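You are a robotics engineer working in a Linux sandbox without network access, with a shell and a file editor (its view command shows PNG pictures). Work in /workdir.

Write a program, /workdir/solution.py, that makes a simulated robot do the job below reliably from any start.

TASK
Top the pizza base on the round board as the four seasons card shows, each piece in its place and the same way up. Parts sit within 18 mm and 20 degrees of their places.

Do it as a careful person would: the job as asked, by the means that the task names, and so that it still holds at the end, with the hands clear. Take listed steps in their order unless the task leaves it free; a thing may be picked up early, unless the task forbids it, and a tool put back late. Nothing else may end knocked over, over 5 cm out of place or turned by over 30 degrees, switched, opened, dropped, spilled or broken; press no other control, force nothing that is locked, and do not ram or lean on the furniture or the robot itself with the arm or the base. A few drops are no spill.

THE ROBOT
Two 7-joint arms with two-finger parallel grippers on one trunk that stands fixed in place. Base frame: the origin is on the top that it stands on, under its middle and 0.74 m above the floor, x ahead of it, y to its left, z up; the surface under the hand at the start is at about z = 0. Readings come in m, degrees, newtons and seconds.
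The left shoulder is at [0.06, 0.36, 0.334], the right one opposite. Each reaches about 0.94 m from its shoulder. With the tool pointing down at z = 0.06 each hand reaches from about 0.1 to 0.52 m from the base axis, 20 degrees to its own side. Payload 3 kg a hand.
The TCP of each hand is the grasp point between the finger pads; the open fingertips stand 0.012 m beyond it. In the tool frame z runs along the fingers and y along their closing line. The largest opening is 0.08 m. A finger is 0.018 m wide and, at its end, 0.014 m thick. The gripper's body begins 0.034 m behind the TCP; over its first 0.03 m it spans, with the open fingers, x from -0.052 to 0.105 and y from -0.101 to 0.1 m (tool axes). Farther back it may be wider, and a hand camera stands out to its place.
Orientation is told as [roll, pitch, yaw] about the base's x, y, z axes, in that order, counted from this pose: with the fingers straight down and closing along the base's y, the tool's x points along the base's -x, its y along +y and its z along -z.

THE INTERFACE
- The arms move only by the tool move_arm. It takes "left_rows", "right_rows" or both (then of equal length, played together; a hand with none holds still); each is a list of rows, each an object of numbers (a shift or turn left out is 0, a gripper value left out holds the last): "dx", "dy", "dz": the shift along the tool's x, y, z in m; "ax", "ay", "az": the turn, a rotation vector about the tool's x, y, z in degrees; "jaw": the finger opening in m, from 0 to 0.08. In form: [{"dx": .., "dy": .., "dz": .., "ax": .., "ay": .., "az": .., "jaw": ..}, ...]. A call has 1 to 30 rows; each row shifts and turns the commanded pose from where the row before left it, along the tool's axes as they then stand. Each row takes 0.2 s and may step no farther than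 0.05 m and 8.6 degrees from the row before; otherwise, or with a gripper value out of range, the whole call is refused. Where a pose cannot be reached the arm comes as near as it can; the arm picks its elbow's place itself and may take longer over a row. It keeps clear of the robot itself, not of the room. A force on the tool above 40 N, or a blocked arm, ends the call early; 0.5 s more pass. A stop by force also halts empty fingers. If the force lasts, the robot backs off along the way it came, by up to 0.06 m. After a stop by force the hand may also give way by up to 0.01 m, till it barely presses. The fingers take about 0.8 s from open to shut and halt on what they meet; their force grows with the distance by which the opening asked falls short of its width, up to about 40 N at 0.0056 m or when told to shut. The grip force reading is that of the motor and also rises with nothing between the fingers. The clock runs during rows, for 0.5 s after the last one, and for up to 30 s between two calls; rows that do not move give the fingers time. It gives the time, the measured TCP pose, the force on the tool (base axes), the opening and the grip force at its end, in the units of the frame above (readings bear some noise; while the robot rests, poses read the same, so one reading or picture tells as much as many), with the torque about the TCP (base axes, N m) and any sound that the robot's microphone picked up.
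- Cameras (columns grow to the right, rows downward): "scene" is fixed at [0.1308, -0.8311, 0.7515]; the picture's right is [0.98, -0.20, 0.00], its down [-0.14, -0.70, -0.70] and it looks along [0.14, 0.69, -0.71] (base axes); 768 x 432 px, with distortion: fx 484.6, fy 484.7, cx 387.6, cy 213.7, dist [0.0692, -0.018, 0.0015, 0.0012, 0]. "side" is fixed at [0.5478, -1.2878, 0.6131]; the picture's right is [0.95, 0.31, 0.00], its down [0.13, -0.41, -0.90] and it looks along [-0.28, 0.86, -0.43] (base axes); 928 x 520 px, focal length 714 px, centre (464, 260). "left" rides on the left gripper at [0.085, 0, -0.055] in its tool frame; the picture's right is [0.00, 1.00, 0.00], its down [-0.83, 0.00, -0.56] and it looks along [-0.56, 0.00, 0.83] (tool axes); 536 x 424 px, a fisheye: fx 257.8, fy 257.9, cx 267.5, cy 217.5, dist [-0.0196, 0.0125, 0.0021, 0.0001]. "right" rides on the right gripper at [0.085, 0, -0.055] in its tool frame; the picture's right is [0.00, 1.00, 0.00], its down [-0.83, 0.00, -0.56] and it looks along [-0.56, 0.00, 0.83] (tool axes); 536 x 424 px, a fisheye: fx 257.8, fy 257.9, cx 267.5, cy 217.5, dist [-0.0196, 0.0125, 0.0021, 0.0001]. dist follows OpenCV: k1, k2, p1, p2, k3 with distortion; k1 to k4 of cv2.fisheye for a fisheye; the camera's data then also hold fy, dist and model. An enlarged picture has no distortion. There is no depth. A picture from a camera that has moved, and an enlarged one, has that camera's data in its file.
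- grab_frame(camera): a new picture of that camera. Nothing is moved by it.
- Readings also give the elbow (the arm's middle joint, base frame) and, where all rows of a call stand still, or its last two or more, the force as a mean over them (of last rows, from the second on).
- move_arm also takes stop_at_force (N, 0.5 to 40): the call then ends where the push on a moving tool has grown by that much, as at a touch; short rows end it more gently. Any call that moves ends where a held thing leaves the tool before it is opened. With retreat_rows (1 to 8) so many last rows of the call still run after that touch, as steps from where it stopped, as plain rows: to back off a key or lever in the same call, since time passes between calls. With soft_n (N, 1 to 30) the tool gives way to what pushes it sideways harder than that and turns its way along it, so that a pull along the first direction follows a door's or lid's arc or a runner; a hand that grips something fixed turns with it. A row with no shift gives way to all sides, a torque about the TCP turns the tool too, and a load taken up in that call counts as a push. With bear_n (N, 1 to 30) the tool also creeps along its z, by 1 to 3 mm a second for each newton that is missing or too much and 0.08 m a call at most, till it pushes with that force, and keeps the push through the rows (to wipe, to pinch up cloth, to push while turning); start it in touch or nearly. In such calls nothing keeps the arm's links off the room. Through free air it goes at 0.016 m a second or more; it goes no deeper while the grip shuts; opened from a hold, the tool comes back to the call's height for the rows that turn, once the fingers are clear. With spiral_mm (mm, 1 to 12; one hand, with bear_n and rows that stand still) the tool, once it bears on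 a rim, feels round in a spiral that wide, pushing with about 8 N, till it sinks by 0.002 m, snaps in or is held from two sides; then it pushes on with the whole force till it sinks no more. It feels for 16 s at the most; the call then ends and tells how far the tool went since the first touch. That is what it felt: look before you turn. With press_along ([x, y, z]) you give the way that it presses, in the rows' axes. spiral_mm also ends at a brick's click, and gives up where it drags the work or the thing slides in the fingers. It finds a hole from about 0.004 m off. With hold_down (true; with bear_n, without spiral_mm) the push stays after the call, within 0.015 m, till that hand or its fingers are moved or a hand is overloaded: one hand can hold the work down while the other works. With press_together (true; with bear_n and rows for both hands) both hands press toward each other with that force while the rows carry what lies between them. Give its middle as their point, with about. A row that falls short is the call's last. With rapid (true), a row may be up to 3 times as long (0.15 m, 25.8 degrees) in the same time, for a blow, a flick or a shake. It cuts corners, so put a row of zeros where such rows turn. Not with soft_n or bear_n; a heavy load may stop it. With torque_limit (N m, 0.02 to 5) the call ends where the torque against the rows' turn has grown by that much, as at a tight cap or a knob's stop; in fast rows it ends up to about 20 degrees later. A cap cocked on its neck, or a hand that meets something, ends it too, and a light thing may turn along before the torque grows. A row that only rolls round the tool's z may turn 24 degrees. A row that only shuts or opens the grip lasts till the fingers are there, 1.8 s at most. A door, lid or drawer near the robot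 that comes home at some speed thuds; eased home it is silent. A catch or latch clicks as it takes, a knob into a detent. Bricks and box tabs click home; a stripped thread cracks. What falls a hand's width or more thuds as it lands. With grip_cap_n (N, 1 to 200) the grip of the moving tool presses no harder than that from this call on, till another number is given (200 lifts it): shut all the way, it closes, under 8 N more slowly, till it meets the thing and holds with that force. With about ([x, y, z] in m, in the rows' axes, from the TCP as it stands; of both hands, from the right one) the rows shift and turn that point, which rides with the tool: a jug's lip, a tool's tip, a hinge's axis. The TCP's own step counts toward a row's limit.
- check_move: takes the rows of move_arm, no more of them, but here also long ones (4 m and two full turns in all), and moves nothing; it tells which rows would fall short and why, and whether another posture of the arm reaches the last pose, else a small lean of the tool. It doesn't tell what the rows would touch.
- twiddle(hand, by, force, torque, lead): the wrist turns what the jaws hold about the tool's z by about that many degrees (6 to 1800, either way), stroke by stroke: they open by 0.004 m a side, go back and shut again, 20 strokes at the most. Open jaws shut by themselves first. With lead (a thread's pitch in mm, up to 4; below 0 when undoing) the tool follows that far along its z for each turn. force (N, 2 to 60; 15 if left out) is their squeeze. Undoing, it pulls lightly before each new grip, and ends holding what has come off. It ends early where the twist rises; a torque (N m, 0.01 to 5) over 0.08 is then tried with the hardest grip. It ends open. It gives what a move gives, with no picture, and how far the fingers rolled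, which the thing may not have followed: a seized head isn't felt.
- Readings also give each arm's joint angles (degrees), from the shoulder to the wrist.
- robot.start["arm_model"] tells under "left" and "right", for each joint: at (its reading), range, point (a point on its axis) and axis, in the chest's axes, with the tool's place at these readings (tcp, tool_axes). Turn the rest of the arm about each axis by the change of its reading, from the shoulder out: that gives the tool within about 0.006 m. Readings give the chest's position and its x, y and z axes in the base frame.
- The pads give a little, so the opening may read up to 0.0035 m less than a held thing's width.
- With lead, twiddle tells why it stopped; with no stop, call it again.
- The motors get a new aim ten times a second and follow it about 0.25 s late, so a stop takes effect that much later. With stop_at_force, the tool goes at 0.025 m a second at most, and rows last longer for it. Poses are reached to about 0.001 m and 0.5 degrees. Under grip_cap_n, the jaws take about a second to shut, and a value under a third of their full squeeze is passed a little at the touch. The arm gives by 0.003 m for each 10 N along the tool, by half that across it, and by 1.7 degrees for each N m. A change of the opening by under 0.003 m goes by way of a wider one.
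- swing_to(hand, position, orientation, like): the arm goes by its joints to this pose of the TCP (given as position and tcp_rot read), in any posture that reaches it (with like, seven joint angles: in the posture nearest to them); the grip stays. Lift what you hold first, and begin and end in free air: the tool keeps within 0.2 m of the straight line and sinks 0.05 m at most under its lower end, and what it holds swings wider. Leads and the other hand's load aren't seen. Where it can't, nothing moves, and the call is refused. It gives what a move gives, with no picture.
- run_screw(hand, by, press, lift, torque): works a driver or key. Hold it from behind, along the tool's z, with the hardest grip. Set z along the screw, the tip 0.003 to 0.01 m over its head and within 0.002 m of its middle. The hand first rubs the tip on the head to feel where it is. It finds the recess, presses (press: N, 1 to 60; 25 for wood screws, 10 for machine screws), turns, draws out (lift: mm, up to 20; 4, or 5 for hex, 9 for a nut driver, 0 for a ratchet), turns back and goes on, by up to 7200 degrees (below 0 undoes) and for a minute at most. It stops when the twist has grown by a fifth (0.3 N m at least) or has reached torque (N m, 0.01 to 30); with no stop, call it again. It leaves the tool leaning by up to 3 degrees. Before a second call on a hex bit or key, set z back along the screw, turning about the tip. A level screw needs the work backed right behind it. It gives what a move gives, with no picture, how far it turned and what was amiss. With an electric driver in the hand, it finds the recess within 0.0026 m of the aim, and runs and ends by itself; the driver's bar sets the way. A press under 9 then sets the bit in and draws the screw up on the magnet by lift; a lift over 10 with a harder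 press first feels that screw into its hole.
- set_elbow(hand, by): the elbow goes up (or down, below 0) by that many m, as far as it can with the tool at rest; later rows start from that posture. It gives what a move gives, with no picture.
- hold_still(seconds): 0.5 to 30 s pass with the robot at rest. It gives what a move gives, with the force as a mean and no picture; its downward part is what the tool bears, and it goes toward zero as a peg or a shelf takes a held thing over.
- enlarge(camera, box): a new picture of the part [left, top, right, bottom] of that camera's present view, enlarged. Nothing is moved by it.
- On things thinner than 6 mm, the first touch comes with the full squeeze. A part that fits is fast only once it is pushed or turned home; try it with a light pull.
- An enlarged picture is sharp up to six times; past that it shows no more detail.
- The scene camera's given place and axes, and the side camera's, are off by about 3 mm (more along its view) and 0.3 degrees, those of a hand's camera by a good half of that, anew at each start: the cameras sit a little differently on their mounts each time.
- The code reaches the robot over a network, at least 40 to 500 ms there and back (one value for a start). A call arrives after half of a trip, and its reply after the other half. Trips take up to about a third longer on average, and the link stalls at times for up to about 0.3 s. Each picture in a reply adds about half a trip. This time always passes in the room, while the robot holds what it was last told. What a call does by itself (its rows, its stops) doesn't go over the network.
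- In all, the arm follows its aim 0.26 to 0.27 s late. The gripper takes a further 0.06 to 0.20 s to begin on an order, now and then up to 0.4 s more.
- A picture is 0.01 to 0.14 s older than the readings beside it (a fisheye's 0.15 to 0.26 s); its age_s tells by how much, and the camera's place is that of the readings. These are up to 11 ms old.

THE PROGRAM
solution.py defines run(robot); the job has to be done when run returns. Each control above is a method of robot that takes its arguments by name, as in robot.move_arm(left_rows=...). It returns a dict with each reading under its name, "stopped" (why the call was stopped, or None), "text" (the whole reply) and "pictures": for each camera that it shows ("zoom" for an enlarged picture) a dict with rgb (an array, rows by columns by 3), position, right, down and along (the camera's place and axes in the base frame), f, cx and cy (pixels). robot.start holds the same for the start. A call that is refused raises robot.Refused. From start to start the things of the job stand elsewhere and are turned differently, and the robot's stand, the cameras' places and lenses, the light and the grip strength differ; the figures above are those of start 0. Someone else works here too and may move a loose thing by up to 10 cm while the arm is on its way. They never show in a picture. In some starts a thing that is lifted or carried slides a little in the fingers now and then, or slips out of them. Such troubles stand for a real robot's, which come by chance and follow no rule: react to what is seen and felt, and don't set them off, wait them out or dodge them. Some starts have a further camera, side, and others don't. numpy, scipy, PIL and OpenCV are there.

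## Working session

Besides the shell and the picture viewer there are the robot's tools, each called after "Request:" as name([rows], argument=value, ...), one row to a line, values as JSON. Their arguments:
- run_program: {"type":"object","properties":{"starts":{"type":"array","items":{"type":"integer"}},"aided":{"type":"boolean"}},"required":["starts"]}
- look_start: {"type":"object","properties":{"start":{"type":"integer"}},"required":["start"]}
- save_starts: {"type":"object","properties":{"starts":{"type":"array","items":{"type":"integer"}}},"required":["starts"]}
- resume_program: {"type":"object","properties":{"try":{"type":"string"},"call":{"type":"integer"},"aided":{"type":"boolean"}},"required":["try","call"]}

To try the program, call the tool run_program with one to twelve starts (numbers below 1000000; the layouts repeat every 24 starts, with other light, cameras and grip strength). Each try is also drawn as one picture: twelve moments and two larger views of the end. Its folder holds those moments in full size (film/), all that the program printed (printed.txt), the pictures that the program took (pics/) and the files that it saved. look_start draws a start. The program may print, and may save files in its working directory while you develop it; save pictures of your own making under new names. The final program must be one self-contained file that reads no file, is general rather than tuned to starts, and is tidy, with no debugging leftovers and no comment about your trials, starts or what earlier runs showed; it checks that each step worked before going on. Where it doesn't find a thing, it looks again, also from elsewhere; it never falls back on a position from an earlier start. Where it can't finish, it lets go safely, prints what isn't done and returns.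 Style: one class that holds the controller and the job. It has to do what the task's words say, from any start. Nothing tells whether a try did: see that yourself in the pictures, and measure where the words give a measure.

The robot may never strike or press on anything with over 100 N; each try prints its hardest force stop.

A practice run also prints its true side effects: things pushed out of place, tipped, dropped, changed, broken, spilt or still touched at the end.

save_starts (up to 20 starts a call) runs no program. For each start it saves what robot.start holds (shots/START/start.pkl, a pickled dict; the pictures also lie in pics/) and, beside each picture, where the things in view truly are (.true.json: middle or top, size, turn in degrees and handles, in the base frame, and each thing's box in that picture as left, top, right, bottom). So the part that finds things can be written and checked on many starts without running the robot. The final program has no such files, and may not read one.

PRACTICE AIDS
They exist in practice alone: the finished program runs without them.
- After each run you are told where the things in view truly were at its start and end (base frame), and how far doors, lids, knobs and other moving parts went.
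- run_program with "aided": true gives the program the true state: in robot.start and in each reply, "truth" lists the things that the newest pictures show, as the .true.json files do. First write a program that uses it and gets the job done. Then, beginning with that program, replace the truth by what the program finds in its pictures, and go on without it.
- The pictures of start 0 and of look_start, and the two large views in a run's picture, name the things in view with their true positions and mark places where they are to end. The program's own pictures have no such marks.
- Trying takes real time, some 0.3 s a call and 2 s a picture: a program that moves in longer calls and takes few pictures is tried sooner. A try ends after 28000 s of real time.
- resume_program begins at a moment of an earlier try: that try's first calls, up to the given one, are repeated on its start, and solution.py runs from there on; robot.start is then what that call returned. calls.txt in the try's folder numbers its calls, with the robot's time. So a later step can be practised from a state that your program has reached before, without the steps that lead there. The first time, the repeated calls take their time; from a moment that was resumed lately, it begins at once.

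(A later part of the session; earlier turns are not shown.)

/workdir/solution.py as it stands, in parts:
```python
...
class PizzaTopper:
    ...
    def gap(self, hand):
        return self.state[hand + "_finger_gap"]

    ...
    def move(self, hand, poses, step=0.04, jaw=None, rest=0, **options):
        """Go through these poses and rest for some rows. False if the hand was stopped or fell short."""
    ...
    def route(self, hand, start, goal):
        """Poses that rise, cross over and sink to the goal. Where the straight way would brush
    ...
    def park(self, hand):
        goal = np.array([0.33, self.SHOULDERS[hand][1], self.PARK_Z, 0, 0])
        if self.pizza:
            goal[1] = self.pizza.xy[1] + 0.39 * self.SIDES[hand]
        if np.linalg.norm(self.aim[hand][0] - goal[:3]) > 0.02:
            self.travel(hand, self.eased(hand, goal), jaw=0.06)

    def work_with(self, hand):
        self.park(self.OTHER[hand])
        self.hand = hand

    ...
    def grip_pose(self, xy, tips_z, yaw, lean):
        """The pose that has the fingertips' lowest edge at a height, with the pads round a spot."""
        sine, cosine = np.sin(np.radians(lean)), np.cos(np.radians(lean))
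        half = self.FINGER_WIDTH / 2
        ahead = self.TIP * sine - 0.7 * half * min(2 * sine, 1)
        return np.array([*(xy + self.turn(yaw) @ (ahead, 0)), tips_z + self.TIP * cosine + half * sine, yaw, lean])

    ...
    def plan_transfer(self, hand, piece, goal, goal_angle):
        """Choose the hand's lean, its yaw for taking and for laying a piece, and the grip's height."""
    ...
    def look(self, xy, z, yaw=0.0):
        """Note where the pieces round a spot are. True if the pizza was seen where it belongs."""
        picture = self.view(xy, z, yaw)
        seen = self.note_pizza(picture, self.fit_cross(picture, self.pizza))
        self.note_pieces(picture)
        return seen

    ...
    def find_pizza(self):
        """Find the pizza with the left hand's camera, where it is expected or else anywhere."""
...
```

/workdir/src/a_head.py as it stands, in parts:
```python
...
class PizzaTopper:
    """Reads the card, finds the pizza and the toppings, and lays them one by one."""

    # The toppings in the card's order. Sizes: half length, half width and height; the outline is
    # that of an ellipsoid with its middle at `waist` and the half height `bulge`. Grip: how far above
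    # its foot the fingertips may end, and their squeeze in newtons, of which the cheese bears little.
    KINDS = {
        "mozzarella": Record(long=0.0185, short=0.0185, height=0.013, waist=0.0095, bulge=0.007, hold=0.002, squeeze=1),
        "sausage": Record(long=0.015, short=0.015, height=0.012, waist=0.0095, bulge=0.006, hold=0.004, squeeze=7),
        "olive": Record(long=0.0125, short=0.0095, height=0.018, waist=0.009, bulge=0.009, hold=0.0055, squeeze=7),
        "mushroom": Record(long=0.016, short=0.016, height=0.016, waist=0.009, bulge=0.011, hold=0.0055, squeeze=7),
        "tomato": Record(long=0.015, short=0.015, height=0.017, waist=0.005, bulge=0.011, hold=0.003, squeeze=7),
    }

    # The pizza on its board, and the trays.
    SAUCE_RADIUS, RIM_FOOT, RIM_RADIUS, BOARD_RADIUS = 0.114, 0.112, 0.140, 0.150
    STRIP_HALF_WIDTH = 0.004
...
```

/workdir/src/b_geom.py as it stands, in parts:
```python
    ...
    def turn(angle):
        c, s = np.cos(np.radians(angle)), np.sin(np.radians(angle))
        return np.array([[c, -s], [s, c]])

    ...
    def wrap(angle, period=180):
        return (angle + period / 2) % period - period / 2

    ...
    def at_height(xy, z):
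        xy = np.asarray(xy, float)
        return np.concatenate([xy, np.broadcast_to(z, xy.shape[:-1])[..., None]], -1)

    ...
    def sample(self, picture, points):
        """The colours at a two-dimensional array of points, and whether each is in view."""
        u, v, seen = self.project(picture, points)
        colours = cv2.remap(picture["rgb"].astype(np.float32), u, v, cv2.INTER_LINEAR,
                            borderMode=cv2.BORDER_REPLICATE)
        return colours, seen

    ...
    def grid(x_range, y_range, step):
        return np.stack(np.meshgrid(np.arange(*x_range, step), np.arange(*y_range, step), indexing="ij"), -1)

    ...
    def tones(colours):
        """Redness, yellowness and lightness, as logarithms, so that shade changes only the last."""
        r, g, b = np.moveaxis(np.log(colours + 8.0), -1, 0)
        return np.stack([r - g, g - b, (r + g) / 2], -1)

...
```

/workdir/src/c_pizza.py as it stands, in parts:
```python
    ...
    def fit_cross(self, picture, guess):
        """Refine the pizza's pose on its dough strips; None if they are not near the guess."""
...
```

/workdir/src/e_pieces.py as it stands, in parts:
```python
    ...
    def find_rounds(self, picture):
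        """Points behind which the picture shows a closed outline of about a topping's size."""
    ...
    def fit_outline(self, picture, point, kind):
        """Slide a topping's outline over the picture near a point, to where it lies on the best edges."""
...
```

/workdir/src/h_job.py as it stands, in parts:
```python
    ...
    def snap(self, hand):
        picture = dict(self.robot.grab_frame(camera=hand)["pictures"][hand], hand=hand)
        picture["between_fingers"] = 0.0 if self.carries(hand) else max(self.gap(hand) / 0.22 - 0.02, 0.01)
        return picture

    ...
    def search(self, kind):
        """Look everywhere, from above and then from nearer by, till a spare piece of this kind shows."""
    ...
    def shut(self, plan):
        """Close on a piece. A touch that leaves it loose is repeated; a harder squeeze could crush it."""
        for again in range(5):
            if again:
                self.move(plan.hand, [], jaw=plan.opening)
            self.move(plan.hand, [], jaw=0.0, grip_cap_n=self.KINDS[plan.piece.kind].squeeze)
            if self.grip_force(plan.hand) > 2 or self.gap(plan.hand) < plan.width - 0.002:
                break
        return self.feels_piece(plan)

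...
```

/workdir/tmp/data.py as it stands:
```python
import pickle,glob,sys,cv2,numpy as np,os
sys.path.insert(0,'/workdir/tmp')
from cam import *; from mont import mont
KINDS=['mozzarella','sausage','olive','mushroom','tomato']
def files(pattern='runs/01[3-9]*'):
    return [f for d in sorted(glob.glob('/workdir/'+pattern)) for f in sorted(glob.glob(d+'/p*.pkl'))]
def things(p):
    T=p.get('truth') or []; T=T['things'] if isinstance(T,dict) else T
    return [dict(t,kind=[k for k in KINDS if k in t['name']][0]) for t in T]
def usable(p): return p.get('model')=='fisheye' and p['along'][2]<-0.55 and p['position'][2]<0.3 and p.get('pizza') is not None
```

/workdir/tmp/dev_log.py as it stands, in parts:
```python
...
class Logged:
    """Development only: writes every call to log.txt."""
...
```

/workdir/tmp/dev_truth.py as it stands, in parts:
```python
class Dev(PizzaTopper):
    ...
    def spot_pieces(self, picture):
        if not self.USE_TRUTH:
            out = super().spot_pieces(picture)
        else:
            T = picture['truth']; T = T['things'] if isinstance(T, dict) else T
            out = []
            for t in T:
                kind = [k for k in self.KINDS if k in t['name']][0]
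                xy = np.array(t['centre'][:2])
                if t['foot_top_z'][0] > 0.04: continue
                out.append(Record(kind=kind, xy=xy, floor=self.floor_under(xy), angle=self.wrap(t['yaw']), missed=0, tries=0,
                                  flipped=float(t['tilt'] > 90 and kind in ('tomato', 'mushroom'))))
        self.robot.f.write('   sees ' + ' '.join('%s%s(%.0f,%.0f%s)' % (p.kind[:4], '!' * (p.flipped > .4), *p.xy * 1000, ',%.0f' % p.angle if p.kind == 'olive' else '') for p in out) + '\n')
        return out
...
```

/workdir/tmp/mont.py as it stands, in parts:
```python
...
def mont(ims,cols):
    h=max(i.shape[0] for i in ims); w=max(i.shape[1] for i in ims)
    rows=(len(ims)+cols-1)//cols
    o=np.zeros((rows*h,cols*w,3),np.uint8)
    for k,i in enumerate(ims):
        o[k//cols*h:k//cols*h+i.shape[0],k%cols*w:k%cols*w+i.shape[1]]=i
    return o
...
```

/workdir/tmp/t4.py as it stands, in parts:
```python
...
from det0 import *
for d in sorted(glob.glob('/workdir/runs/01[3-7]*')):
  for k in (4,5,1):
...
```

```bash
cd /workdir && cat > tmp/grips.py <<'E'
import sys,glob,re
for kind in sys.argv[2:]:
    out=[]
    for f in sorted(glob.glob(sys.argv[1]+'/log.txt')):
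        L=open(f).read().split('\n')
        for i,l in enumerate(L):
            if 'PLAN '+kind in l:
                seq=[]
                for m in L[i+1:i+30]:
                    if 'let_go' in m or 'PLAN' in m or 'turn_over' in m: break
                    if 'move<shut' in m or (seq and 'move_arm' in m):
                        g=re.search(r'gap=(\S+) g=(\S+)',m); seq.append('%.1f/%.1f'%(float(g[1])*1000,float(g[2])))
                if seq: out.append('>'.join([s for k,s in enumerate(seq) if k==0 or k==len(seq)-1]))
    print(kind,' '.join(out))
E
python3 tmp/grips.py 'runs/0[12][5-9]_*' sausage olive mushroom tomato mozz;  python3 tmp/grips.py 'runs/026*' sausage mozz
```

```text
sausage 29.0/5.0>29.0/4.7 28.6/4.3>28.7/4.1 27.7/7.3>27.7/7.0 28.2/7.9>27.9/7.3 28.4/4.8>28.4/4.5 28.7/4.0>28.8/4.9 24.9/19.6>23.7/20.1 23.7/19.9>23.6/19.9
olive 24.2/6.2>24.2/6.4 24.3/6.7>24.3/5.9 17.6/6.8>17.6/7.4 17.9/6.5>17.8/6.6 24.1/8.9>24.1/9.3 24.1/9.4>24.1/9.8 23.4/20.3>23.4/19.5 17.0/20.3>17.0/19.6
mushroom 30.6/6.3 30.8/5.8 30.6/6.3 30.3/5.5>30.4/4.9 30.6/7.1 30.8/6.8 31.1/4.1>31.1/4.5 30.1/8.1 30.9/8.2 30.9/5.4>30.9/4.9 30.1/19.8 29.5/20.3 30.0/20.0>29.9/19.9
tomato 29.0/6.2 28.5/6.4 28.9/5.7 29.0/4.4 29.2/4.7>29.2/5.1 28.6/6.6 28.9/5.9 28.6/5.7>28.6/5.7 29.0/4.4 28.8/5.5 29.1/6.1>29.1/6.5 27.5/19.3 27.5/20.3 27.7/20.3>27.7/20.1
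mozz 33.4/4.0>31.7/3.1 33.1/6.3>31.9/3.2 32.2/4.2>32.0/3.9 32.2/3.7>32.2/3.1 33.8/3.1>32.1/3.1 31.8/0.0>59.8/0.0 35.2/1.4>32.0/1.9 34.6/1.4>34.5/1.7
sausage 24.9/19.6>23.7/20.1 23.7/19.9>23.6/19.9
mozz 35.2/1.4>32.0/1.9 34.6/1.4>34.5/1.7
```

```bash
cd /workdir && cat > tmp/probe_saus.py <<'E'

class Probe(Dev):
    USE_TRUTH = True
    def run(self):
        self.find_pizza(); self.look(self.pizza.xy, 0.2)
        for hand in self.SIDES: self.trays[hand] = Record(xy=self.pizza.xy + (0, 0.26 * self.SIDES[hand]), angle=0)
        of = lambda k: sorted((p for p in self.pieces if p.kind == k), key=lambda p: p.xy[0])
        s = of('sausage')
        for piece, caps in [(s[0], [3] * 14), (s[1], [3, 6, 9, 12]), (s[2], [3, 6, 9, 12, 16]), (of('tomato')[2], [200]), (of('tomato')[1], [4] * 5), (of('olive')[2], [200]), (of('olive')[1], [4] * 5), (of('mushroom')[2], [200])]:
            hand = 'left' if piece.xy[1] > self.pizza.xy[1] else 'right'
            self.work_with(hand)
            piece.floor = self.TRAY_Z
            out = [piece.kind[:4] + ':']
            def note(tag=''):
                out.append('%s%.1f/%.1f%s' % (tag, self.gap(hand) * 1000, self.state[hand + '_grip_force'], '!' if self.state['stopped'] else ''))
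            plan = self.plan_transfer(hand, piece, piece.xy, 0)
            pose = lambda z: self.grip_pose(plan.origin, z, plan.take_yaw, plan.lean)
            self.move(hand, self.route(hand, self.pose(hand), pose(0.04)), jaw=plan.opening, grip_cap_n=200); self.move(hand, [pose(plan.take_z)], step=0.003, stop_at_force=3)
            for cap in caps:
                self.move(hand, [], jaw=0, grip_cap_n=cap); note()
                self.move(hand, [], rest=8); note('>')
                if len(set(caps)) == 1: self.move(hand, [], jaw=plan.opening)
            self.move(hand, [], jaw=plan.opening); self.move(hand, [pose(0.05)])
            print(' '.join(out))
        self.park(self.hand)

def run(robot):
    Probe(Logged(robot)).run()
E
cat src/[a-h]_*.py tmp/dev_log.py tmp/dev_truth.py tmp/probe_saus.py > solution.py
```

```text
(no output)
```

Request:
run_program(starts=[71,112], aided=true)

```text
start 71: the program ran to its end; ended at 261 s after 139 calls; force stops 0; side effects: none; picture: runs/027_start71/film.png
truly, at the start (base frame, m): mozzarella slice middle [0.262, -0.47, 0.015], turned -87.0 degrees; sausage slice middle [0.328, -0.467, 0.014], turned -50.0 degrees; sausage slice middle [0.394, -0.463, 0.014], turned -13.0 degrees; sausage slice middle [0.46, -0.46, 0.014], turned 24.0 degrees; mozzarella slice middle [0.192, 0.087, 0.015], turned -24.0 degrees; black olive middle [0.258, 0.094, 0.017], turned 13.0 degrees; black olive middle [0.324, 0.101, 0.017], turned 50.0 degrees; black olive middle [0.389, 0.107, 0.017], turned 87.0 degrees; mozzarella slice middle [0.196, 0.023, 0.015], turned 36.0 degrees; mushroom cap middle [0.262, 0.03, 0.016], turned 73.0 degrees; mushroom cap middle [0.327, 0.037, 0.016], turned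 110.0 degrees; mushroom cap middle [0.393, 0.043, 0.016], turned 147.0 degrees; mozzarella slice middle [0.262, -0.406, 0.015], turned 93.0 degrees; tomato half middle [0.328, -0.403, 0.016], turned 130.0 degrees; tomato half middle [0.393, -0.399, 0.016], turned 167.0 degrees; tomato half middle [0.459, -0.396, 0.016], turned -156.0 degrees
truly, at the end (base frame, m): mozzarella slice middle [0.262, -0.47, 0.015], turned -87.0 degrees; sausage slice middle [0.328, -0.468, 0.014], turned -49.0 degrees; sausage slice middle [0.394, -0.463, 0.014], turned -13.0 degrees; sausage slice middle [0.46, -0.46, 0.014], turned 24.0 degrees; mozzarella slice middle [0.192, 0.087, 0.015], turned -24.0 degrees; black olive middle [0.258, 0.094, 0.017], turned 13.0 degrees; black olive middle [0.324, 0.1, 0.017], turned 50.0 degrees; black olive middle [0.389, 0.107, 0.017], turned 87.0 degrees; mozzarella slice middle [0.196, 0.023, 0.015], turned 36.0 degrees; mushroom cap middle [0.262, 0.03, 0.016], turned 73.0 degrees; mushroom cap middle [0.327, 0.037, 0.016], turned 110.0 degrees; mushroom cap middle [0.393, 0.042, 0.016], turned 145.0 degrees; mozzarella slice middle [0.262, -0.406, 0.015], turned 93.0 degrees; tomato half middle [0.328, -0.403, 0.016], turned 130.0 degrees; tomato half middle [0.393, -0.399, 0.016], turned 167.0 degrees; tomato half middle [0.459, -0.395, 0.016], turned -156.0 degrees
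saus: 28.9/2.7 >28.9/3.1 28.4/11.0 >28.7/3.9 29.2/2.3 >29.2/2.4 28.4/4.2 >28.4/4.9 29.2/2.6 >29.2/2.4 28.8/2.5 >28.8/2.9 28.1/5.2 >28.2/5.3 28.6/5.4 >28.6/5.5 28.3/5.2 >28.3/5.3 29.1/2.5 >29.1/2.3 28.5/4.8 >28.5/4.2 28.8/3.2 >28.8/3.1 28.8/4.4 >28.8/3.9 28.9/3.8 >28.9/4.0
saus: 28.8/2.9 >28.8/3.0 28.4/5.3 >28.4/5.2 28.1/6.3 >28.1/6.8 27.4/9.0 >27.4/9.3
saus: 28.7/3.7 >28.7/3.6 28.7/3.5 >28.7/3.4 28.0/8.2 >28.0/8.3 27.6/10.6 >27.6/10.1 27.4/13.2 >27.4/13.6
toma: 27.2/37.1 >27.2/36.7
toma: 29.3/2.7 >29.3/2.8 28.5/5.5 >28.5/5.9 28.7/6.7 >28.7/6.6 29.0/4.1 >29.0/4.5 29.0/4.1 >29.0/4.1
oliv: 16.7/37.4 >16.7/37.3
oliv: 18.3/2.1 >18.3/2.8 18.1/2.7 >18.1/3.0 18.1/3.6 >18.1/3.6 18.0/4.9 >18.0/5.0 18.2/4.1 >18.2/4.2
mush: 28.4/36.7 >28.4/36.6

start 112: the program ran to its end; ended at 271 s after 139 calls; force stops 0; side effects: none; picture: runs/027_start112/film.png
truly, at the start (base frame, m): mozzarella slice middle [0.24, -0.456, 0.015], turned -96.0 degrees; sausage slice middle [0.306, -0.463, 0.014], turned -59.0 degrees; sausage slice middle [0.372, -0.47, 0.014], turned -22.0 degrees; sausage slice middle [0.437, -0.477, 0.014], turned 15.0 degrees; mozzarella slice middle [0.254, 0.114, 0.015], turned -34.0 degrees; black olive middle [0.32, 0.11, 0.017], turned 3.0 degrees; black olive middle [0.386, 0.106, 0.017], turned 40.0 degrees; black olive middle [0.452, 0.102, 0.017], turned 77.0 degrees; mozzarella slice middle [0.247, 0.05, 0.015], turned 26.0 degrees; mushroom cap middle [0.313, 0.046, 0.016], turned 63.0 degrees; mushroom cap middle [0.379, 0.042, 0.016], turned 100.0 degrees; mushroom cap middle [0.445, 0.038, 0.016], turned 137.0 degrees; mozzarella slice middle [0.25, -0.393, 0.015], turned 84.0 degrees; tomato half middle [0.316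, -0.4, 0.016], turned 121.0 degrees; tomato half middle [0.381, -0.406, 0.016], turned 158.0 degrees; tomato half middle [0.447, -0.413, 0.016], turned -165.0 degrees
truly, at the end (base frame, m): mozzarella slice middle [0.24, -0.456, 0.015], turned -96.0 degrees; sausage slice middle [0.306, -0.463, 0.014], turned -60.0 degrees; sausage slice middle [0.372, -0.471, 0.014], turned -22.0 degrees; sausage slice middle [0.437, -0.477, 0.014], turned 15.0 degrees; mozzarella slice middle [0.254, 0.114, 0.015], turned -34.0 degrees; black olive middle [0.32, 0.11, 0.017], turned 3.0 degrees; black olive middle [0.386, 0.105, 0.017], turned 40.0 degrees; black olive middle [0.452, 0.102, 0.017], turned 77.0 degrees; mozzarella slice middle [0.247, 0.05, 0.015], turned 26.0 degrees; mushroom cap middle [0.313, 0.046, 0.016], turned 63.0 degrees; mushroom cap middle [0.379, 0.042, 0.016], turned 100.0 degrees; mushroom cap middle [0.445, 0.036, 0.016], turned 139.0 degrees; mozzarella slice middle [0.25, -0.393, 0.015], turned 84.0 degrees; tomato half middle [0.316, -0.4, 0.016], turned 121.0 degrees; tomato half middle [0.381, -0.407, 0.016], turned 158.0 degrees; tomato half middle [0.447, -0.414, 0.016], turned -165.0 degrees
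saus: 28.3/5.4 >28.3/5.1 28.8/2.9 >28.8/2.1 28.4/5.3 >28.4/5.5 28.5/5.3 >28.5/4.5 29.0/1.8 >29.0/1.7 29.1/2.6 >29.1/2.6 28.3/5.7 >28.6/4.5 28.3/5.2 >28.4/5.8 27.3/11.6 >28.3/5.7 28.4/5.2 >28.4/5.0 28.2/5.1 >28.2/5.0 28.2/5.0 >28.2/4.5 28.3/5.8 >28.3/6.0 28.4/5.1 >28.4/4.6
saus: 29.2/3.2 >29.2/2.8 28.3/5.3 >28.3/5.4 28.5/6.6 >28.5/6.6 27.9/9.9 >27.9/9.5
saus: 29.2/1.7 >29.2/1.9 28.1/7.1 >28.1/7.1 28.1/6.9 >28.1/7.7 27.6/10.1 >27.6/10.3 27.2/13.9 >27.2/13.9
toma: 26.8/39.0 >26.8/38.5
toma: 29.5/3.7 >29.5/2.9 29.4/3.0 >29.4/3.2 29.3/4.6 >29.3/4.8 28.8/4.2 >28.8/4.8 29.0/4.9 >29.0/4.5
oliv: 16.2/39.5 >16.1/38.8
oliv: 17.8/4.8 >17.8/5.0 17.8/4.1 >17.8/4.2 17.8/6.7 >17.8/6.3 17.9/4.6 >17.9/4.8 17.9/4.5 >17.9/4.6
mush: 28.9/38.1 >28.9/38.7
```

```bash
cd /workdir && sed -i 's/bulge=0.006, hold=0.004, squeeze=7/bulge=0.006, hold=0.004, squeeze=3/; s/and their squeeze in newtons, of which the cheese bears little./and their squeeze in newtons; cheese and sausage crush easily./' src/a_head.py && sed -i 's/if self.grip_force(plan.hand) > 2 or/if self.grip_force(plan.hand) > 1.5 or/' src/h_job.py
cat > tmp/det0.py <<'E'
import sys; sys.path.insert(0,'/workdir/tmp')
from data import *
import time
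src=''.join(open('/workdir/src/'+f).read() for f in sorted(os.listdir('/workdir/src')) if f[0] in 'abcdefgh')
ns={}; exec(compile(src,'src','exec'),ns); PT=ns['PizzaTopper']; Record=ns['Record']
def make(p):
    o=PT.__new__(PT); o.pizza=Record(xy=p['pizza'][0],angle=p['pizza'][1]); o.card=p.get('card') and Record(point=p['card'][0],normal=p['card'][1]); o.pieces=[]; o.held=None
    o.trays={h:Record(xy=v[0],angle=v[1]) for h,v in p.get('trays',{}).items()}; o.dough=p.get('dough',{})
    return o
def load(f):
    p=pickle.load(open(f,'rb')); p['file']=f; return p
E
cat > tmp/prep.py <<'E'
# fills in the fields that older pictures lack; writes tmp/set/*.pkl
from det0 import *
os.makedirs('/workdir/tmp/set',exist_ok=True)
for pat in sys.argv[1:]:
  for d in sorted(glob.glob('/workdir/runs/'+pat)):
    fs=sorted(glob.glob(d+'/p*.pkl')); dough={}; trays={}; n=0
    P=[load(f) for f in fs]
    card=next((p['card'] for p in P if p.get('card')),None)
    for p in P:
        T=things(p)
        if not usable(p) or not T: continue
        for h,s in (('left',1),('right',-1)):
            xy=np.array([t['centre'][:2] for t in T if (t['centre'][1]-p['pizza'][0][1])*s>0.17])
            if h not in trays and len(xy)==8:
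                v=np.linalg.eigh(np.cov(xy.T))[1][:,1]; trays[h]=(xy.mean(0),PT.wrap(np.degrees(np.arctan2(v[1],v[0]))))
    for p in P:
        if not usable(p) or not things(p): continue
        if 'hand' not in p:
            p['hand']=p.get('camera') or p.get('name')
            if p['hand'] is None: print(p.keys()); break
        if 'between_fingers' not in p:
            g=p.get('gap',0.06); held=any(t['foot_top_z'][0]>0.04 for t in things(p))
            p['between_fingers']=0.0 if held else max(g/0.22-0.02,0.01)
        if len(p.get('trays',{}))<2: p['trays']={**trays,**p.get('trays',{})}
        p['card']=p.get('card') or card
        o=make(p); z=o.fit_cross(p,o.pizza)
        if z and z.support>=40: dough[p['hand']]=z.dough
        if p['hand'] not in dough: continue
        p['dough']=dict(dough); n+=1
        pickle.dump(p,open('/workdir/tmp/set/%s_%s'%(os.path.basename(d).replace('start','s'),os.path.basename(p['file'])),'wb'))
    print(d[-12:],n,end='; ')
E
cd tmp && python3 -c "
import pickle
for f in ('014_start26','015_start28','017_start1'):
    print(list(pickle.load(open('/workdir/runs/%s/p010.pkl'%f,'rb')).keys()))"; nproc
```

```text
['position', 'right', 'down', 'along', 'f', 'cx', 'cy', 'fy', 'dist', 'model', 'age_s', 'rgb', 'truth', 'gap', 'pizza', 'card']
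['position', 'right', 'down', 'along', 'f', 'cx', 'cy', 'fy', 'dist', 'model', 'age_s', 'rgb', 'finger_line', 'truth', 'gap', 'pizza', 'card']
['position', 'right', 'down', 'along', 'f', 'cx', 'cy', 'fy', 'dist', 'model', 'age_s', 'rgb', 'truth', 'gap', 'pizza', 'card']
2
```

```bash
cd /workdir/tmp && ls ../runs/014_start26/pics | head -8; ls ../runs/014_start26/pics/*.png | wc -l; ls ../runs/014_start26/*.pkl | wc -l
python3 - <<'E'
s=open('prep.py').read()
s=s.replace("""            p['hand']=p.get('camera') or p.get('name')
            if p['hand'] is None: print(p.keys()); break
""","""            p['hand']=min(J,key=lambda j:np.linalg.norm(np.array(j[1])-p['position']))[0]
""").replace("    P=[load(f) for f in fs]\n","    P=[load(f) for f in fs]\n    import json; J=[(f[:-5].split('_')[-1],json.load(open(f))['position']) for f in glob.glob(d+'/pics/*.json') if f.endswith(('left.json','right.json'))]\n")
open('prep.py','w').write(s)
E
python3 prep.py '014*' '015*' '016*' '017*' '018*' '019*' '026*'; ls set | wc -l
```

```text
000_left.json
000_left.png
000_right.json
000_right.png
000_scene.json
000_scene.png
000_side.json
000_side.png
59
55
/014_start26 53; /014_start27 55; /014_start28 54; /014_start33 54; /014_start38 54; /014_start41 55; /014_start58 55; /014_start71 55; /015_start28 54; /015_start41 55; s/016_start0 12; s/017_start1 50; 018_start102 8; 018_start107 10; 019_start102 67; 019_start107 67; 019_start112 66; 026_start123 67; 891
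```

```bash
cd /workdir/tmp && cat > t6.py <<'E'
from det0 import *
from multiprocessing import Pool
cv2.setNumThreads(1)
ring=np.array([PT.turn(a)[:,0] for a in range(0,360,15)])
def work(f):
    p=load(f); o=make(p); T=[t for t in things(p) if t['foot_top_z'][0]<0.04]; out=[]
    dough=p['dough'][p['hand']]
    for point in o.find_rounds(p):
        c,_=o.sample(p,point+o.at_height(o.grid((-.006,.0061),(-.006,.0061),.002),0))
        dr,dy,dl=np.median(o.tones(c),axis=(0,1))-dough
        kinds=[k for k,ok in (('olive',dl<-0.5 and dr<0.55),('tomato',dr>0.4),('sausage',0.03<dr<0.85 and dy<0.2),('mozzarella',dr<0.12 and dl>-0.8),('mushroom',-0.15<dr<0.4 and dy>-0.3 and dl>-1.4)) if ok]
        for k in kinds:
            q=o.fit_outline(p,point,k); sh=o.KINDS[k]
            if q.sharpness<1.2: continue
            pts=q.xy+np.arange(0,1.55,0.1)[:,None,None]*(ring*(sh.long,sh.short))@o.turn(q.angle).T
            z=q.floor+np.where(np.arange(16)<9,sh.height*0.85,sh.waist)[:,None]
            c,seen=o.sample(p,o.at_height(pts,z))
            d=[np.linalg.norm(q.xy-t['centre'][:2]) for t in T]; t=T[int(np.argmin(d))]
            out.append(dict(f=f,kind=k,pre=(dr,dy,dl),q=vars(q),polar=np.float16(o.tones(c)-dough),seen=seen,d=min(d),t=t,
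              slope=np.linalg.norm(q.xy-p['position'][:2])/(p['position'][2]-q.floor),h=p['position'][2],
              card=(o.at_height(q.xy,q.floor)-o.card.point)@o.card.normal if o.card else 1, rel=q.xy-o.pizza.xy))
    return out
if __name__=='__main__':
    t=time.time()
    with Pool(2) as P: R=P.map(work,sorted(glob.glob('set/*.pkl')),chunksize=8)
    R=[r for x in R for r in x]; pickle.dump(R,open('cands.pkl','wb')); print(len(R),time.time()-t)
E
OMP_NUM_THREADS=1 timeout 570 python3 t6.py
```

```text
62931 226.35572052001953
```

```bash
cd /workdir/tmp && cat > t7.py <<'E'
from det0 import *
R=pickle.load(open('cands.pkl','rb'))
np.set_printoptions(precision=2,suppress=True,linewidth=200)
def feats(r):
    P=r['polar'].astype(float)
    face=np.median(P[1:8].reshape(-1,3),0)
    return np.r_[face, r['q']['sharpness'], np.percentile(r['q']['contrast'],15)]
for k in KINDS:
    for name,sel in (('true',lambda r:r['d']<0.006 and r['t']['kind']==k and r['t']['tilt']<60),('flip',lambda r:r['d']<0.006 and r['t']['kind']==k and r['t']['tilt']>=60),('other',lambda r:r['d']<0.006 and r['t']['kind']!=k),('false',lambda r:r['d']>0.02)):
        X=np.array([feats(r) for r in R if r['kind']==k and r['q']['whole'] and r['slope']<1.1 and r['card']>0.01 and sel(r)])
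        if len(X): print(k[:4],name.ljust(5),len(X),' | '.join(str(np.percentile(X[:,i],[0.3,3,50,97,99.7])) for i in range(5)))
E
python3 t7.py
```

```text
mozz true  1155 [-0.2  -0.16 -0.11 -0.07 -0.01] | [-0.31 -0.28 -0.22 -0.14 -0.09] | [-0.47 -0.26  0.08  0.29  0.37] | [1.34 1.7  3.19 3.56 3.75] | [0.04 0.08 0.44 0.77 0.98]
mozz flip  12 [-0.14 -0.13 -0.12 -0.09 -0.09] | [-0.24 -0.24 -0.21 -0.18 -0.17] | [-0.18 -0.13  0.13  0.17  0.18] | [2.83 2.86 3.1  3.36 3.4 ] | [0.29 0.3  0.41 0.49 0.51]
mozz other 682 [-0.11 -0.03  0.02  0.08  0.13] | [-0.28 -0.17 -0.08  0.01  0.07] | [-0.95 -0.71 -0.32  0.03  0.25] | [1.4  1.56 2.09 3.06 3.3 ] | [0.03 0.06 0.13 0.41 0.59]
mozz false 7109 [-0.19 -0.17 -0.01  0.11  0.78] | [-0.32 -0.29 -0.01  0.1   0.15] | [-0.83 -0.71 -0.12  0.16  0.33] | [1.2  1.21 1.42 1.99 2.31] | [0.01 0.01 0.03 0.1  0.14]
saus true  605 [0.06 0.22 0.4  0.54 0.59] | [-0.26 -0.22 -0.13 -0.05 -0.02] | [-0.96 -0.77 -0.33 -0.06  0.02] | [2.26 2.55 3.   3.38 3.45] | [0.13 0.18 0.41 0.64 0.71]
saus flip  1 [0.56 0.56 0.56 0.56 0.56] | [-0.03 -0.03 -0.03 -0.03 -0.03] | [-0.61 -0.61 -0.61 -0.61 -0.61] | [3.31 3.31 3.31 3.31 3.31] | [0.65 0.65 0.65 0.65 0.65]
saus other 251 [-0.04 -0.02  0.13  0.88  0.91] | [-0.35 -0.33 -0.21  0.22  0.23] | [-1.94 -1.71 -1.06 -0.13 -0.05] | [1.5  1.66 2.44 3.22 3.34] | [0.01 0.02 0.15 0.6  0.71]
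saus false 8989 [-0.    0.03  0.53  0.86  0.93] | [-0.3  -0.25 -0.02  0.12  0.17] | [-1.27 -0.94 -0.51 -0.05  0.07] | [1.2  1.23 1.65 2.16 2.35] | [0.01 0.02 0.05 0.11 0.16]
oliv true  587 [-0.09 -0.06  0.    0.08  0.12] | [-0.38 -0.36 -0.3  -0.22 -0.18] | [-1.75 -1.62 -1.24 -0.91 -0.82] | [2.69 2.87 3.31 3.72 3.82] | [0.22 0.39 0.69 1.14 1.25]
oliv other 108 [-0.08 -0.07  0.42  0.56  0.6 ] | [-0.17 -0.15 -0.09 -0.01  0.05] | [-1.16 -0.97 -0.58 -0.14 -0.07] | [2.18 2.35 2.74 3.25 3.33] | [0.09 0.12 0.23 0.68 0.72]
oliv false 3907 [-0.18 -0.16 -0.1   0.63  0.88] | [-0.31 -0.29 -0.2   0.15  0.2 ] | [-1.37 -1.14 -0.68 -0.16  0.11] | [1.2  1.24 1.77 2.26 2.45] | [0.01 0.01 0.05 0.13 0.17]
mush true  636 [-0.04 -0.02  0.02  0.08  0.11] | [-0.2  -0.17 -0.1  -0.02  0.03] | [-1.29 -0.8  -0.37 -0.13 -0.04] | [1.93 2.04 2.52 3.49 3.58] | [0.12 0.14 0.25 0.78 0.91]
mush flip  121 [-0.12 -0.06 -0.    0.12  0.18] | [-0.15 -0.11 -0.04  0.09  0.14] | [-0.9  -0.7  -0.08  0.15  0.3 ] | [1.77 2.15 2.73 3.33 3.42] | [0.03 0.13 0.35 0.7  0.77]
mush other 1220 [-0.15 -0.14 -0.1   0.4   0.43] | [-0.28 -0.26 -0.21 -0.1  -0.05] | [-1.32 -0.56  0.    0.24  0.32] | [1.21 1.26 2.08 3.   3.15] | [0.01 0.01 0.03 0.4  0.48]
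mush false 9336 [-0.15 -0.14 -0.01  0.58  0.9 ] | [-0.29 -0.27 -0.02  0.12  0.18] | [-1.13 -0.86 -0.12  0.17  0.28] | [1.2  1.21 1.43 1.96 2.37] | [0.   0.01 0.03 0.1  0.16]
toma true  577 [0.52 0.57 0.75 0.92 0.94] | [0.09 0.14 0.35 0.48 0.54] | [-1.1  -0.92 -0.44 -0.22 -0.12] | [2.55 2.66 3.26 3.52 3.6 ] | [0.22 0.3  0.63 0.88 0.96]
toma flip  59 [0.48 0.52 0.68 0.87 0.96] | [0.03 0.09 0.41 0.8  0.9 ] | [-1.04 -0.84 -0.41 -0.18 -0.09] | [1.92 1.93 2.52 3.25 3.31] | [0.05 0.09 0.18 0.67 0.71]
toma other 286 [0.05 0.35 0.45 0.55 0.62] | [-0.19 -0.17 -0.1  -0.03 -0.02] | [-0.96 -0.84 -0.45 -0.16 -0.04] | [1.78 2.23 2.9  3.33 3.38] | [0.06 0.11 0.37 0.61 0.66]
toma false 7975 [0.06 0.24 0.79 0.98 1.05] | [-0.25 -0.21 -0.01  0.14  0.21] | [-1.59 -1.12 -0.64 -0.33 -0.18] | [1.2  1.23 1.71 2.31 3.19] | [0.02 0.03 0.05 0.12 0.63]
```

```bash
cd /workdir/tmp && cat > t8.py <<'E'
from det0 import *
R=pickle.load(open('cands.pkl','rb'))
np.set_printoptions(precision=2,suppress=True,linewidth=200)
LOOK={'mozzarella':((-.11,-.21,0),(.12,.13,.65)),'sausage':((.36,-.13,-.45),(.34,.17,.75)),'olive':((0,-.29,-1.35),(.2,.17,.7)),'mushroom':((.03,-.04,-.45),(.17,.2,.95)),'tomato':((.73,.45,-.5),(.32,.47,.8))}
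def off(r):
    P=r['polar'].astype(float); face=np.median(P[1:8].reshape(-1,3),0); c,w=LOOK[r['kind']]
    return np.abs((face-c)/w).max()
def crops(L,out,cols=12):
    ims=[]
    for r in L:
        p=load(r['f']); o=make(p); q=r['q']
        c,_=o.sample(p,o.at_height(q['xy']+o.grid((.04,-.04),(.04,-.04),-.0008),q['floor']+.009))
        im=np.ascontiguousarray(c[...,::-1].astype(np.uint8))
        cv2.putText(im,'%s %.1f %.2f'%(r['kind'][:3],q['sharpness'],np.percentile(q['contrast'],15)),(1,10),0,.35,(0,255,0),1); cv2.putText(im,r.get('txt','s%.1f'%r['slope']),(1,97),0,.35,(0,255,255),1); ims.append(im)
    cv2.imwrite(out,mont(ims,cols))
if __name__=='__main__':
    ok=[r for r in R if r['q']['whole'] and r['slope']<1.1 and r['card']>0.01 and off(r)<1]
    L=[]
    for k in KINDS:
        F=sorted([r for r in ok if r['kind']==k and r['d']>0.02],key=lambda r:-r['q']['sharpness']-np.log(np.percentile(r['q']['contrast'],15)+.02))
        print(k,len(F),[sum(r['q']['sharpness']>s for r in F) for s in (1.6,1.8,2,2.2,2.4)])
        L+=F[:36:1] if k in('mozzarella','tomato') else F[:12]
    crops(L,'a.png')
E
python3 t8.py
```

```text
mozzarella 1986 [np.int64(402), np.int64(244), np.int64(202), np.int64(72), np.int64(9)]
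sausage 3685 [np.int64(2295), np.int64(1062), np.int64(317), np.int64(38), np.int64(4)]
olive 1262 [np.int64(523), np.int64(195), np.int64(33), np.int64(2), np.int64(1)]
mushroom 7527 [np.int64(1887), np.int64(576), np.int64(169), np.int64(79), np.int64(10)]
tomato 3764 [np.int64(2247), np.int64(1318), np.int64(416), np.int64(116), np.int64(3)]
```

View /workdir/tmp/a.png

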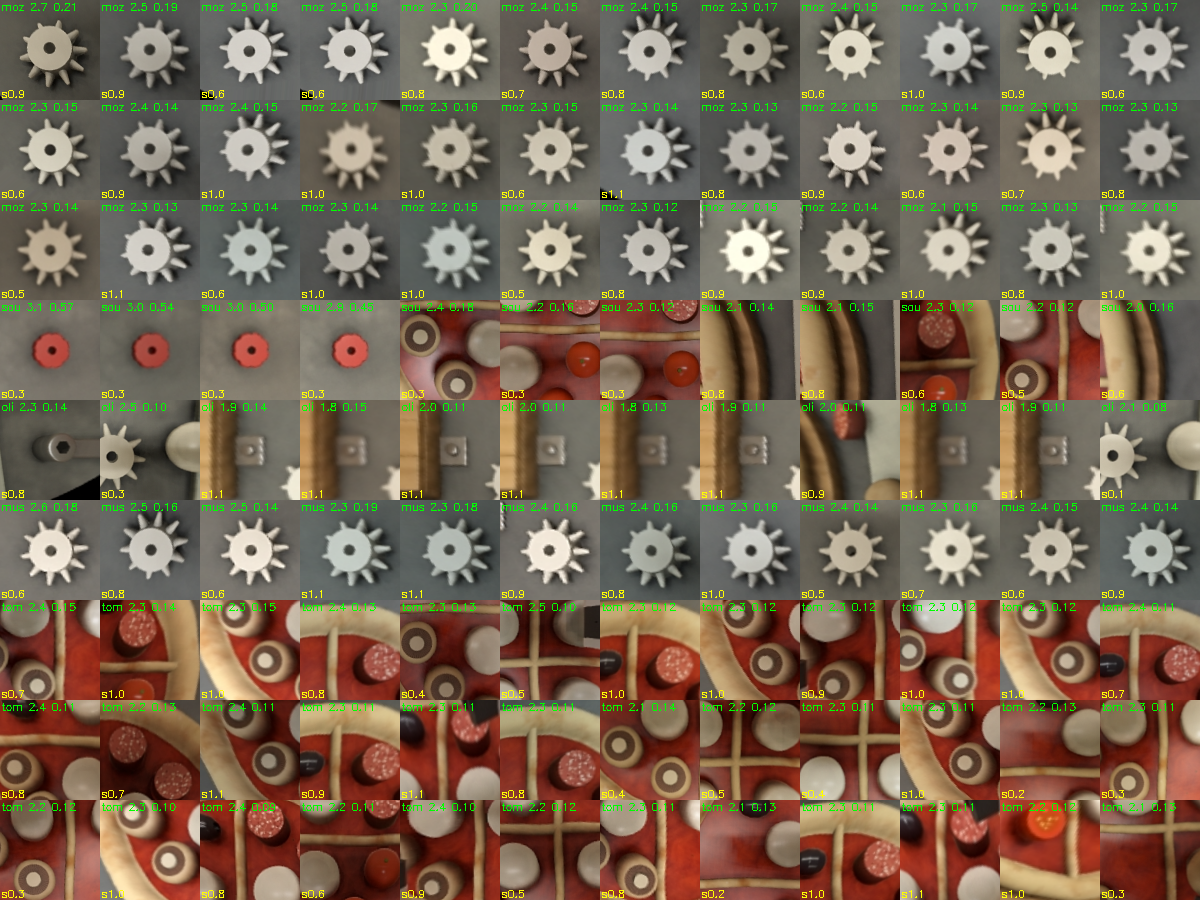

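```bash
cd /workdir/tmp && cat > t9.py <<'E'
from t8 import *
ok=[r for r in R if r['q']['whole'] and r['slope']<1.1 and r['card']>0.01]
def best(L):
    D={}
    for r in L:
        key=(r['f'],tuple(r['t']['centre']))
        if key not in D or r['q']['sharpness']>D[key]['q']['sharpness']: D[key]=r
    return sorted(D.values(),key=lambda r:r['q']['sharpness'])
TR={k:best([r for r in ok if r['kind']==k and r['d']<0.009 and r['t']['kind']==k]) for k in KINDS}
for k in KINDS:
    for r in TR[k]: r['txt']='s%.1f t%d'%(r['slope'],r['t']['tilt'])
if __name__=='__main__':
    L=[]
    for k in KINDS: L+=[r for r in TR[k] if r['t']['tilt']<60 or k not in('tomato','mushroom')][:12]
    f=[r for r in TR['tomato'] if r['t']['tilt']>=60]; L+=f[:24]+f[24::len(f)//12][:12]
    f=[r for r in TR['mushroom'] if r['t']['tilt']>=60]; L+=f[:12]
    crops(L,'a.png')
E
python3 t9.py
```

```text
(no output)
```

View /workdir/tmp/a.png

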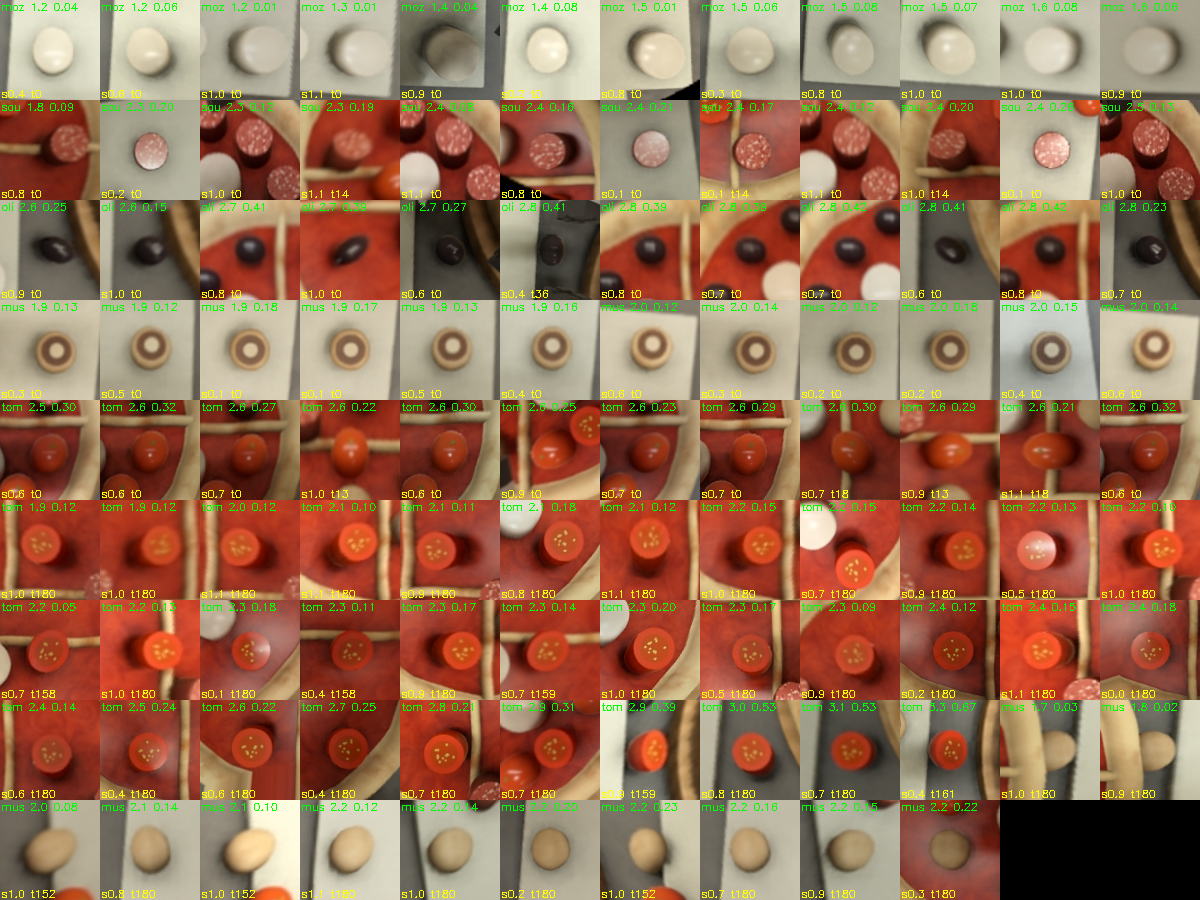

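```bash
cd /workdir/tmp && cat > t10.py <<'E'
from t8 import *
ok=[r for r in R if r['q']['whole'] and r['slope']<1.1 and r['card']>0.01 and off(r)<1.15 and r['q']['sharpness']>1.3]
ring=np.array([PT.turn(a)[:,0] for a in range(0,360,12)])
last=None
for r in ok:
    if r['f']!=last: p=load(r['f']); o=make(p); last=r['f']
    q=Record(**r['q']); sh=o.KINDS[q.kind]; cam=p['position']
    slope=(q.xy-cam[:2])/(cam[2]-q.floor-sh.waist)
    g=o.grid((-.02,.0201),(-.02,.0201),.001)
    # all in the waist plane: the top's middle appears shifted away from the camera
    c,_=o.sample(p,o.at_height(q.xy+g,q.floor+sh.waist)); r['patch']=np.float16(o.tones(c)-p['dough'][p['hand']])
    axes=o.turn(q.angle)*(sh.long,sh.short); out=ring@(axes@axes.T+sh.bulge**2*np.outer(slope,slope)); out/=np.sqrt((out*ring).sum(1,keepdims=True))
    c,_=o.sample(p,o.at_height(q.xy+out+np.array([-.005,-.003,.003,.005])[:,None,None]*ring,q.floor+sh.waist)); r['rings']=np.float16(o.tones(c)-p['dough'][p['hand']])
    r['sl']=slope; del r['polar'], r['seen']
pickle.dump(ok,open('cands2.pkl','wb')); print(len(ok))
E
python3 t10.py
cat > t11.py <<'E'
from det0 import *
R=pickle.load(open('cands2.pkl','rb'))
np.set_printoptions(precision=2,suppress=True,linewidth=220)
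G=PT.grid((-.02,.0201),(-.02,.0201),.001)
def feats(r):
    sh=PT.KINDS[r['kind']]; P=r['patch'].astype(np.float32); rings=r['rings'].astype(float)
    top=r['sl']*(sh.height-sh.waist)
    rad=np.linalg.norm(G-top*0.6,axis=-1)/sh.short
    face=np.median(P[rad<0.7],0)
    rad=np.linalg.norm(G-top,axis=-1)/sh.short
    L=cv2.blur(P[...,2],(3,3))
    hole=L[np.linalg.norm(G,axis=-1)<0.006].min()-np.median(L[(rad>0.4)&(rad<0.7)])
    apart=np.percentile(np.linalg.norm((rings[2]-face)*(1,1,.3),axis=-1),12)
    even=np.percentile(np.linalg.norm((rings[1]-face)[:,:2],axis=-1),85)
    D=P-cv2.medianBlur(P,5) if 0 else P-cv2.GaussianBlur(P,(0,0),3)
    seeds=np.percentile((D[...,1]+2*np.minimum(D[...,2]+D[...,0]/2,0))[rad<0.6],93)
    speck=np.std(D[...,0][rad<0.6])
    gills=np.percentile(P[...,2][rad<0.25],70)-np.percentile(P[...,2][(rad>0.35)&(rad<0.65)],40)
    return dict(sharp=r['q']['sharpness'],hole=hole,apart=apart,even=even,seeds=seeds,speck=speck,gills=gills,face=face)
for r in R: r['x']=feats(r)
def best(L):
    D={}
    for r in L:
        key=(r['f'],tuple(r['t']['centre']))
        if key not in D or r['q']['sharpness']>D[key]['q']['sharpness']: D[key]=r
    return list(D.values())
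if __name__=='__main__':
  for k in KINDS:
    names=['sharp','hole','apart','even']+{'tomato':['seeds'],'sausage':['speck'],'mushroom':['gills']}.get(k,[])
    print(k,names)
    T=best([r for r in R if r['kind']==k and r['d']<0.009 and r['t']['kind']==k])
    for name,L in (('true',[r for r in T if r['t']['tilt']<60]),('flip',[r for r in T if r['t']['tilt']>=60]),('false',[r for r in R if r['kind']==k and r['d']>0.02]),('nohol',[r for r in R if r['kind']==k and r['d']>0.02 and r['x']['hole']>-0.3 and r['x']['sharp']>1.8])):
        if len(L)>20: print('  ',name.ljust(5),len(L),' | '.join(str(np.percentile([r['x'][n] for r in L],[0.3,3,50,97,99.7])) for n in names))
E
python3 t11.py
```

```text
25838
mozzarella ['sharp', 'hole', 'apart', 'even']
   true  1156 [1.5  1.71 3.19 3.56 3.75] | [-0.17 -0.1  -0.01  0.02  0.03] | [0.03 0.05 0.43 0.75 0.85] | [0.01 0.01 0.03 0.08 0.14]
   false 1569 [1.3  1.31 1.46 2.26 2.45] | [-1.5  -1.24 -0.24  0.01  0.04] | [0.   0.01 0.02 0.08 0.15] | [0.01 0.01 0.06 0.49 0.95]
sausage ['sharp', 'hole', 'apart', 'even', 'speck']
   true  641 [2.31 2.53 2.98 3.37 3.45] | [-1.18 -0.41 -0.11 -0.05 -0.04] | [0.04 0.11 0.39 0.64 0.68] | [0.08 0.09 0.15 0.39 0.7 ] | [0.03 0.05 0.09 0.14 0.16]
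   false 4872 [1.3  1.33 1.68 2.14 2.33] | [-1.11 -0.61 -0.15 -0.01  0.01] | [0.02 0.03 0.09 0.25 0.33] | [0.07 0.11 0.44 0.77 0.88] | [0.01 0.01 0.05 0.19 0.21]
   nohol 1025 [1.8  1.81 1.93 2.22 2.35] | [-0.3  -0.28 -0.14 -0.01  0.01] | [0.02 0.04 0.11 0.26 0.32] | [0.08 0.14 0.47 0.73 0.81] | [0.01 0.01 0.06 0.2  0.22]
olive ['sharp', 'hole', 'apart', 'even']
   true  589 [2.69 2.85 3.3  3.72 3.82] | [-1.16 -0.94 -0.42 -0.12 -0.09] | [0.12 0.17 0.38 0.92 0.98] | [0.04 0.05 0.16 0.77 0.93]
   false 1408 [1.3  1.32 1.61 2.02 2.43] | [-1.37 -1.07 -0.05  0.16  0.28] | [0.01 0.01 0.03 0.11 0.16] | [0.01 0.01 0.07 0.4  0.69]
   nohol 142 [1.8  1.8  1.87 2.12 2.35] | [-0.29 -0.27  0.03  0.2   0.34] | [0.01 0.01 0.04 0.12 0.2 ] | [0.02 0.02 0.13 0.41 0.61]
mushroom ['sharp', 'hole', 'apart', 'even', 'gills']
   true  646 [1.93 2.04 2.52 3.49 3.58] | [-0.6  -0.3  -0.1   0.16  0.24] | [0.08 0.12 0.23 0.63 0.74] | [0.08 0.1  0.13 0.23 1.11] | [-0.02  0.59  0.73  0.87  0.94]
   flip  128 [1.77 2.13 2.72 3.32 3.42] | [-0.33 -0.23 -0.04  0.    0.02] | [0.05 0.06 0.29 0.86 0.93] | [0.03 0.04 0.09 0.31 0.43] | [-0.02  0.01  0.04  0.09  0.14]
   false 6320 [1.3  1.31 1.49 2.03 2.38] | [-1.42 -1.18 -0.37  0.23  0.49] | [0.   0.01 0.05 0.12 0.2 ] | [0.01 0.01 0.21 0.91 1.01] | [-0.68 -0.32  0.11  0.61  0.81]
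   nohol 205 [1.8  1.8  1.86 1.99 2.11] | [-0.3  -0.26 -0.03  0.48  0.65] | [0.02 0.03 0.06 0.18 0.2 ] | [0.03 0.06 0.25 0.9  1.  ] | [-0.06  0.02  0.26  0.78  0.84]
tomato ['sharp', 'hole', 'apart', 'even', 'seeds']
   true  577 [2.56 2.7  3.26 3.52 3.6 ] | [-0.45 -0.37 -0.14  0.03  0.04] | [0.23 0.32 0.93 1.13 1.17] | [0.09 0.11 0.22 0.47 0.6 ] | [0.04 0.07 0.14 0.2  0.22]
   flip  97 [1.93 2.04 2.7  3.24 3.31] | [-1.44 -1.31 -0.06 -0.    0.05] | [0.1  0.1  0.38 1.21 1.29] | [0.19 0.2  0.38 0.71 0.9 ] | [0.01 0.02 0.07 0.23 0.28]
   false 4957 [1.3  1.33 1.75 2.28 3.08] | [-1.48 -0.62 -0.12  0.01  0.08] | [0.02 0.03 0.07 0.25 1.08] | [0.06 0.08 0.69 0.92 1.  ] | [-0.01  0.    0.02  0.06  0.11]
   nohol 1579 [1.8  1.81 1.93 2.33 2.94] | [-0.3  -0.28 -0.12  0.02  0.12] | [0.03 0.04 0.08 0.26 0.41] | [0.06 0.1  0.77 0.95 1.03] | [-0.    0.01  0.03  0.06  0.09]
```

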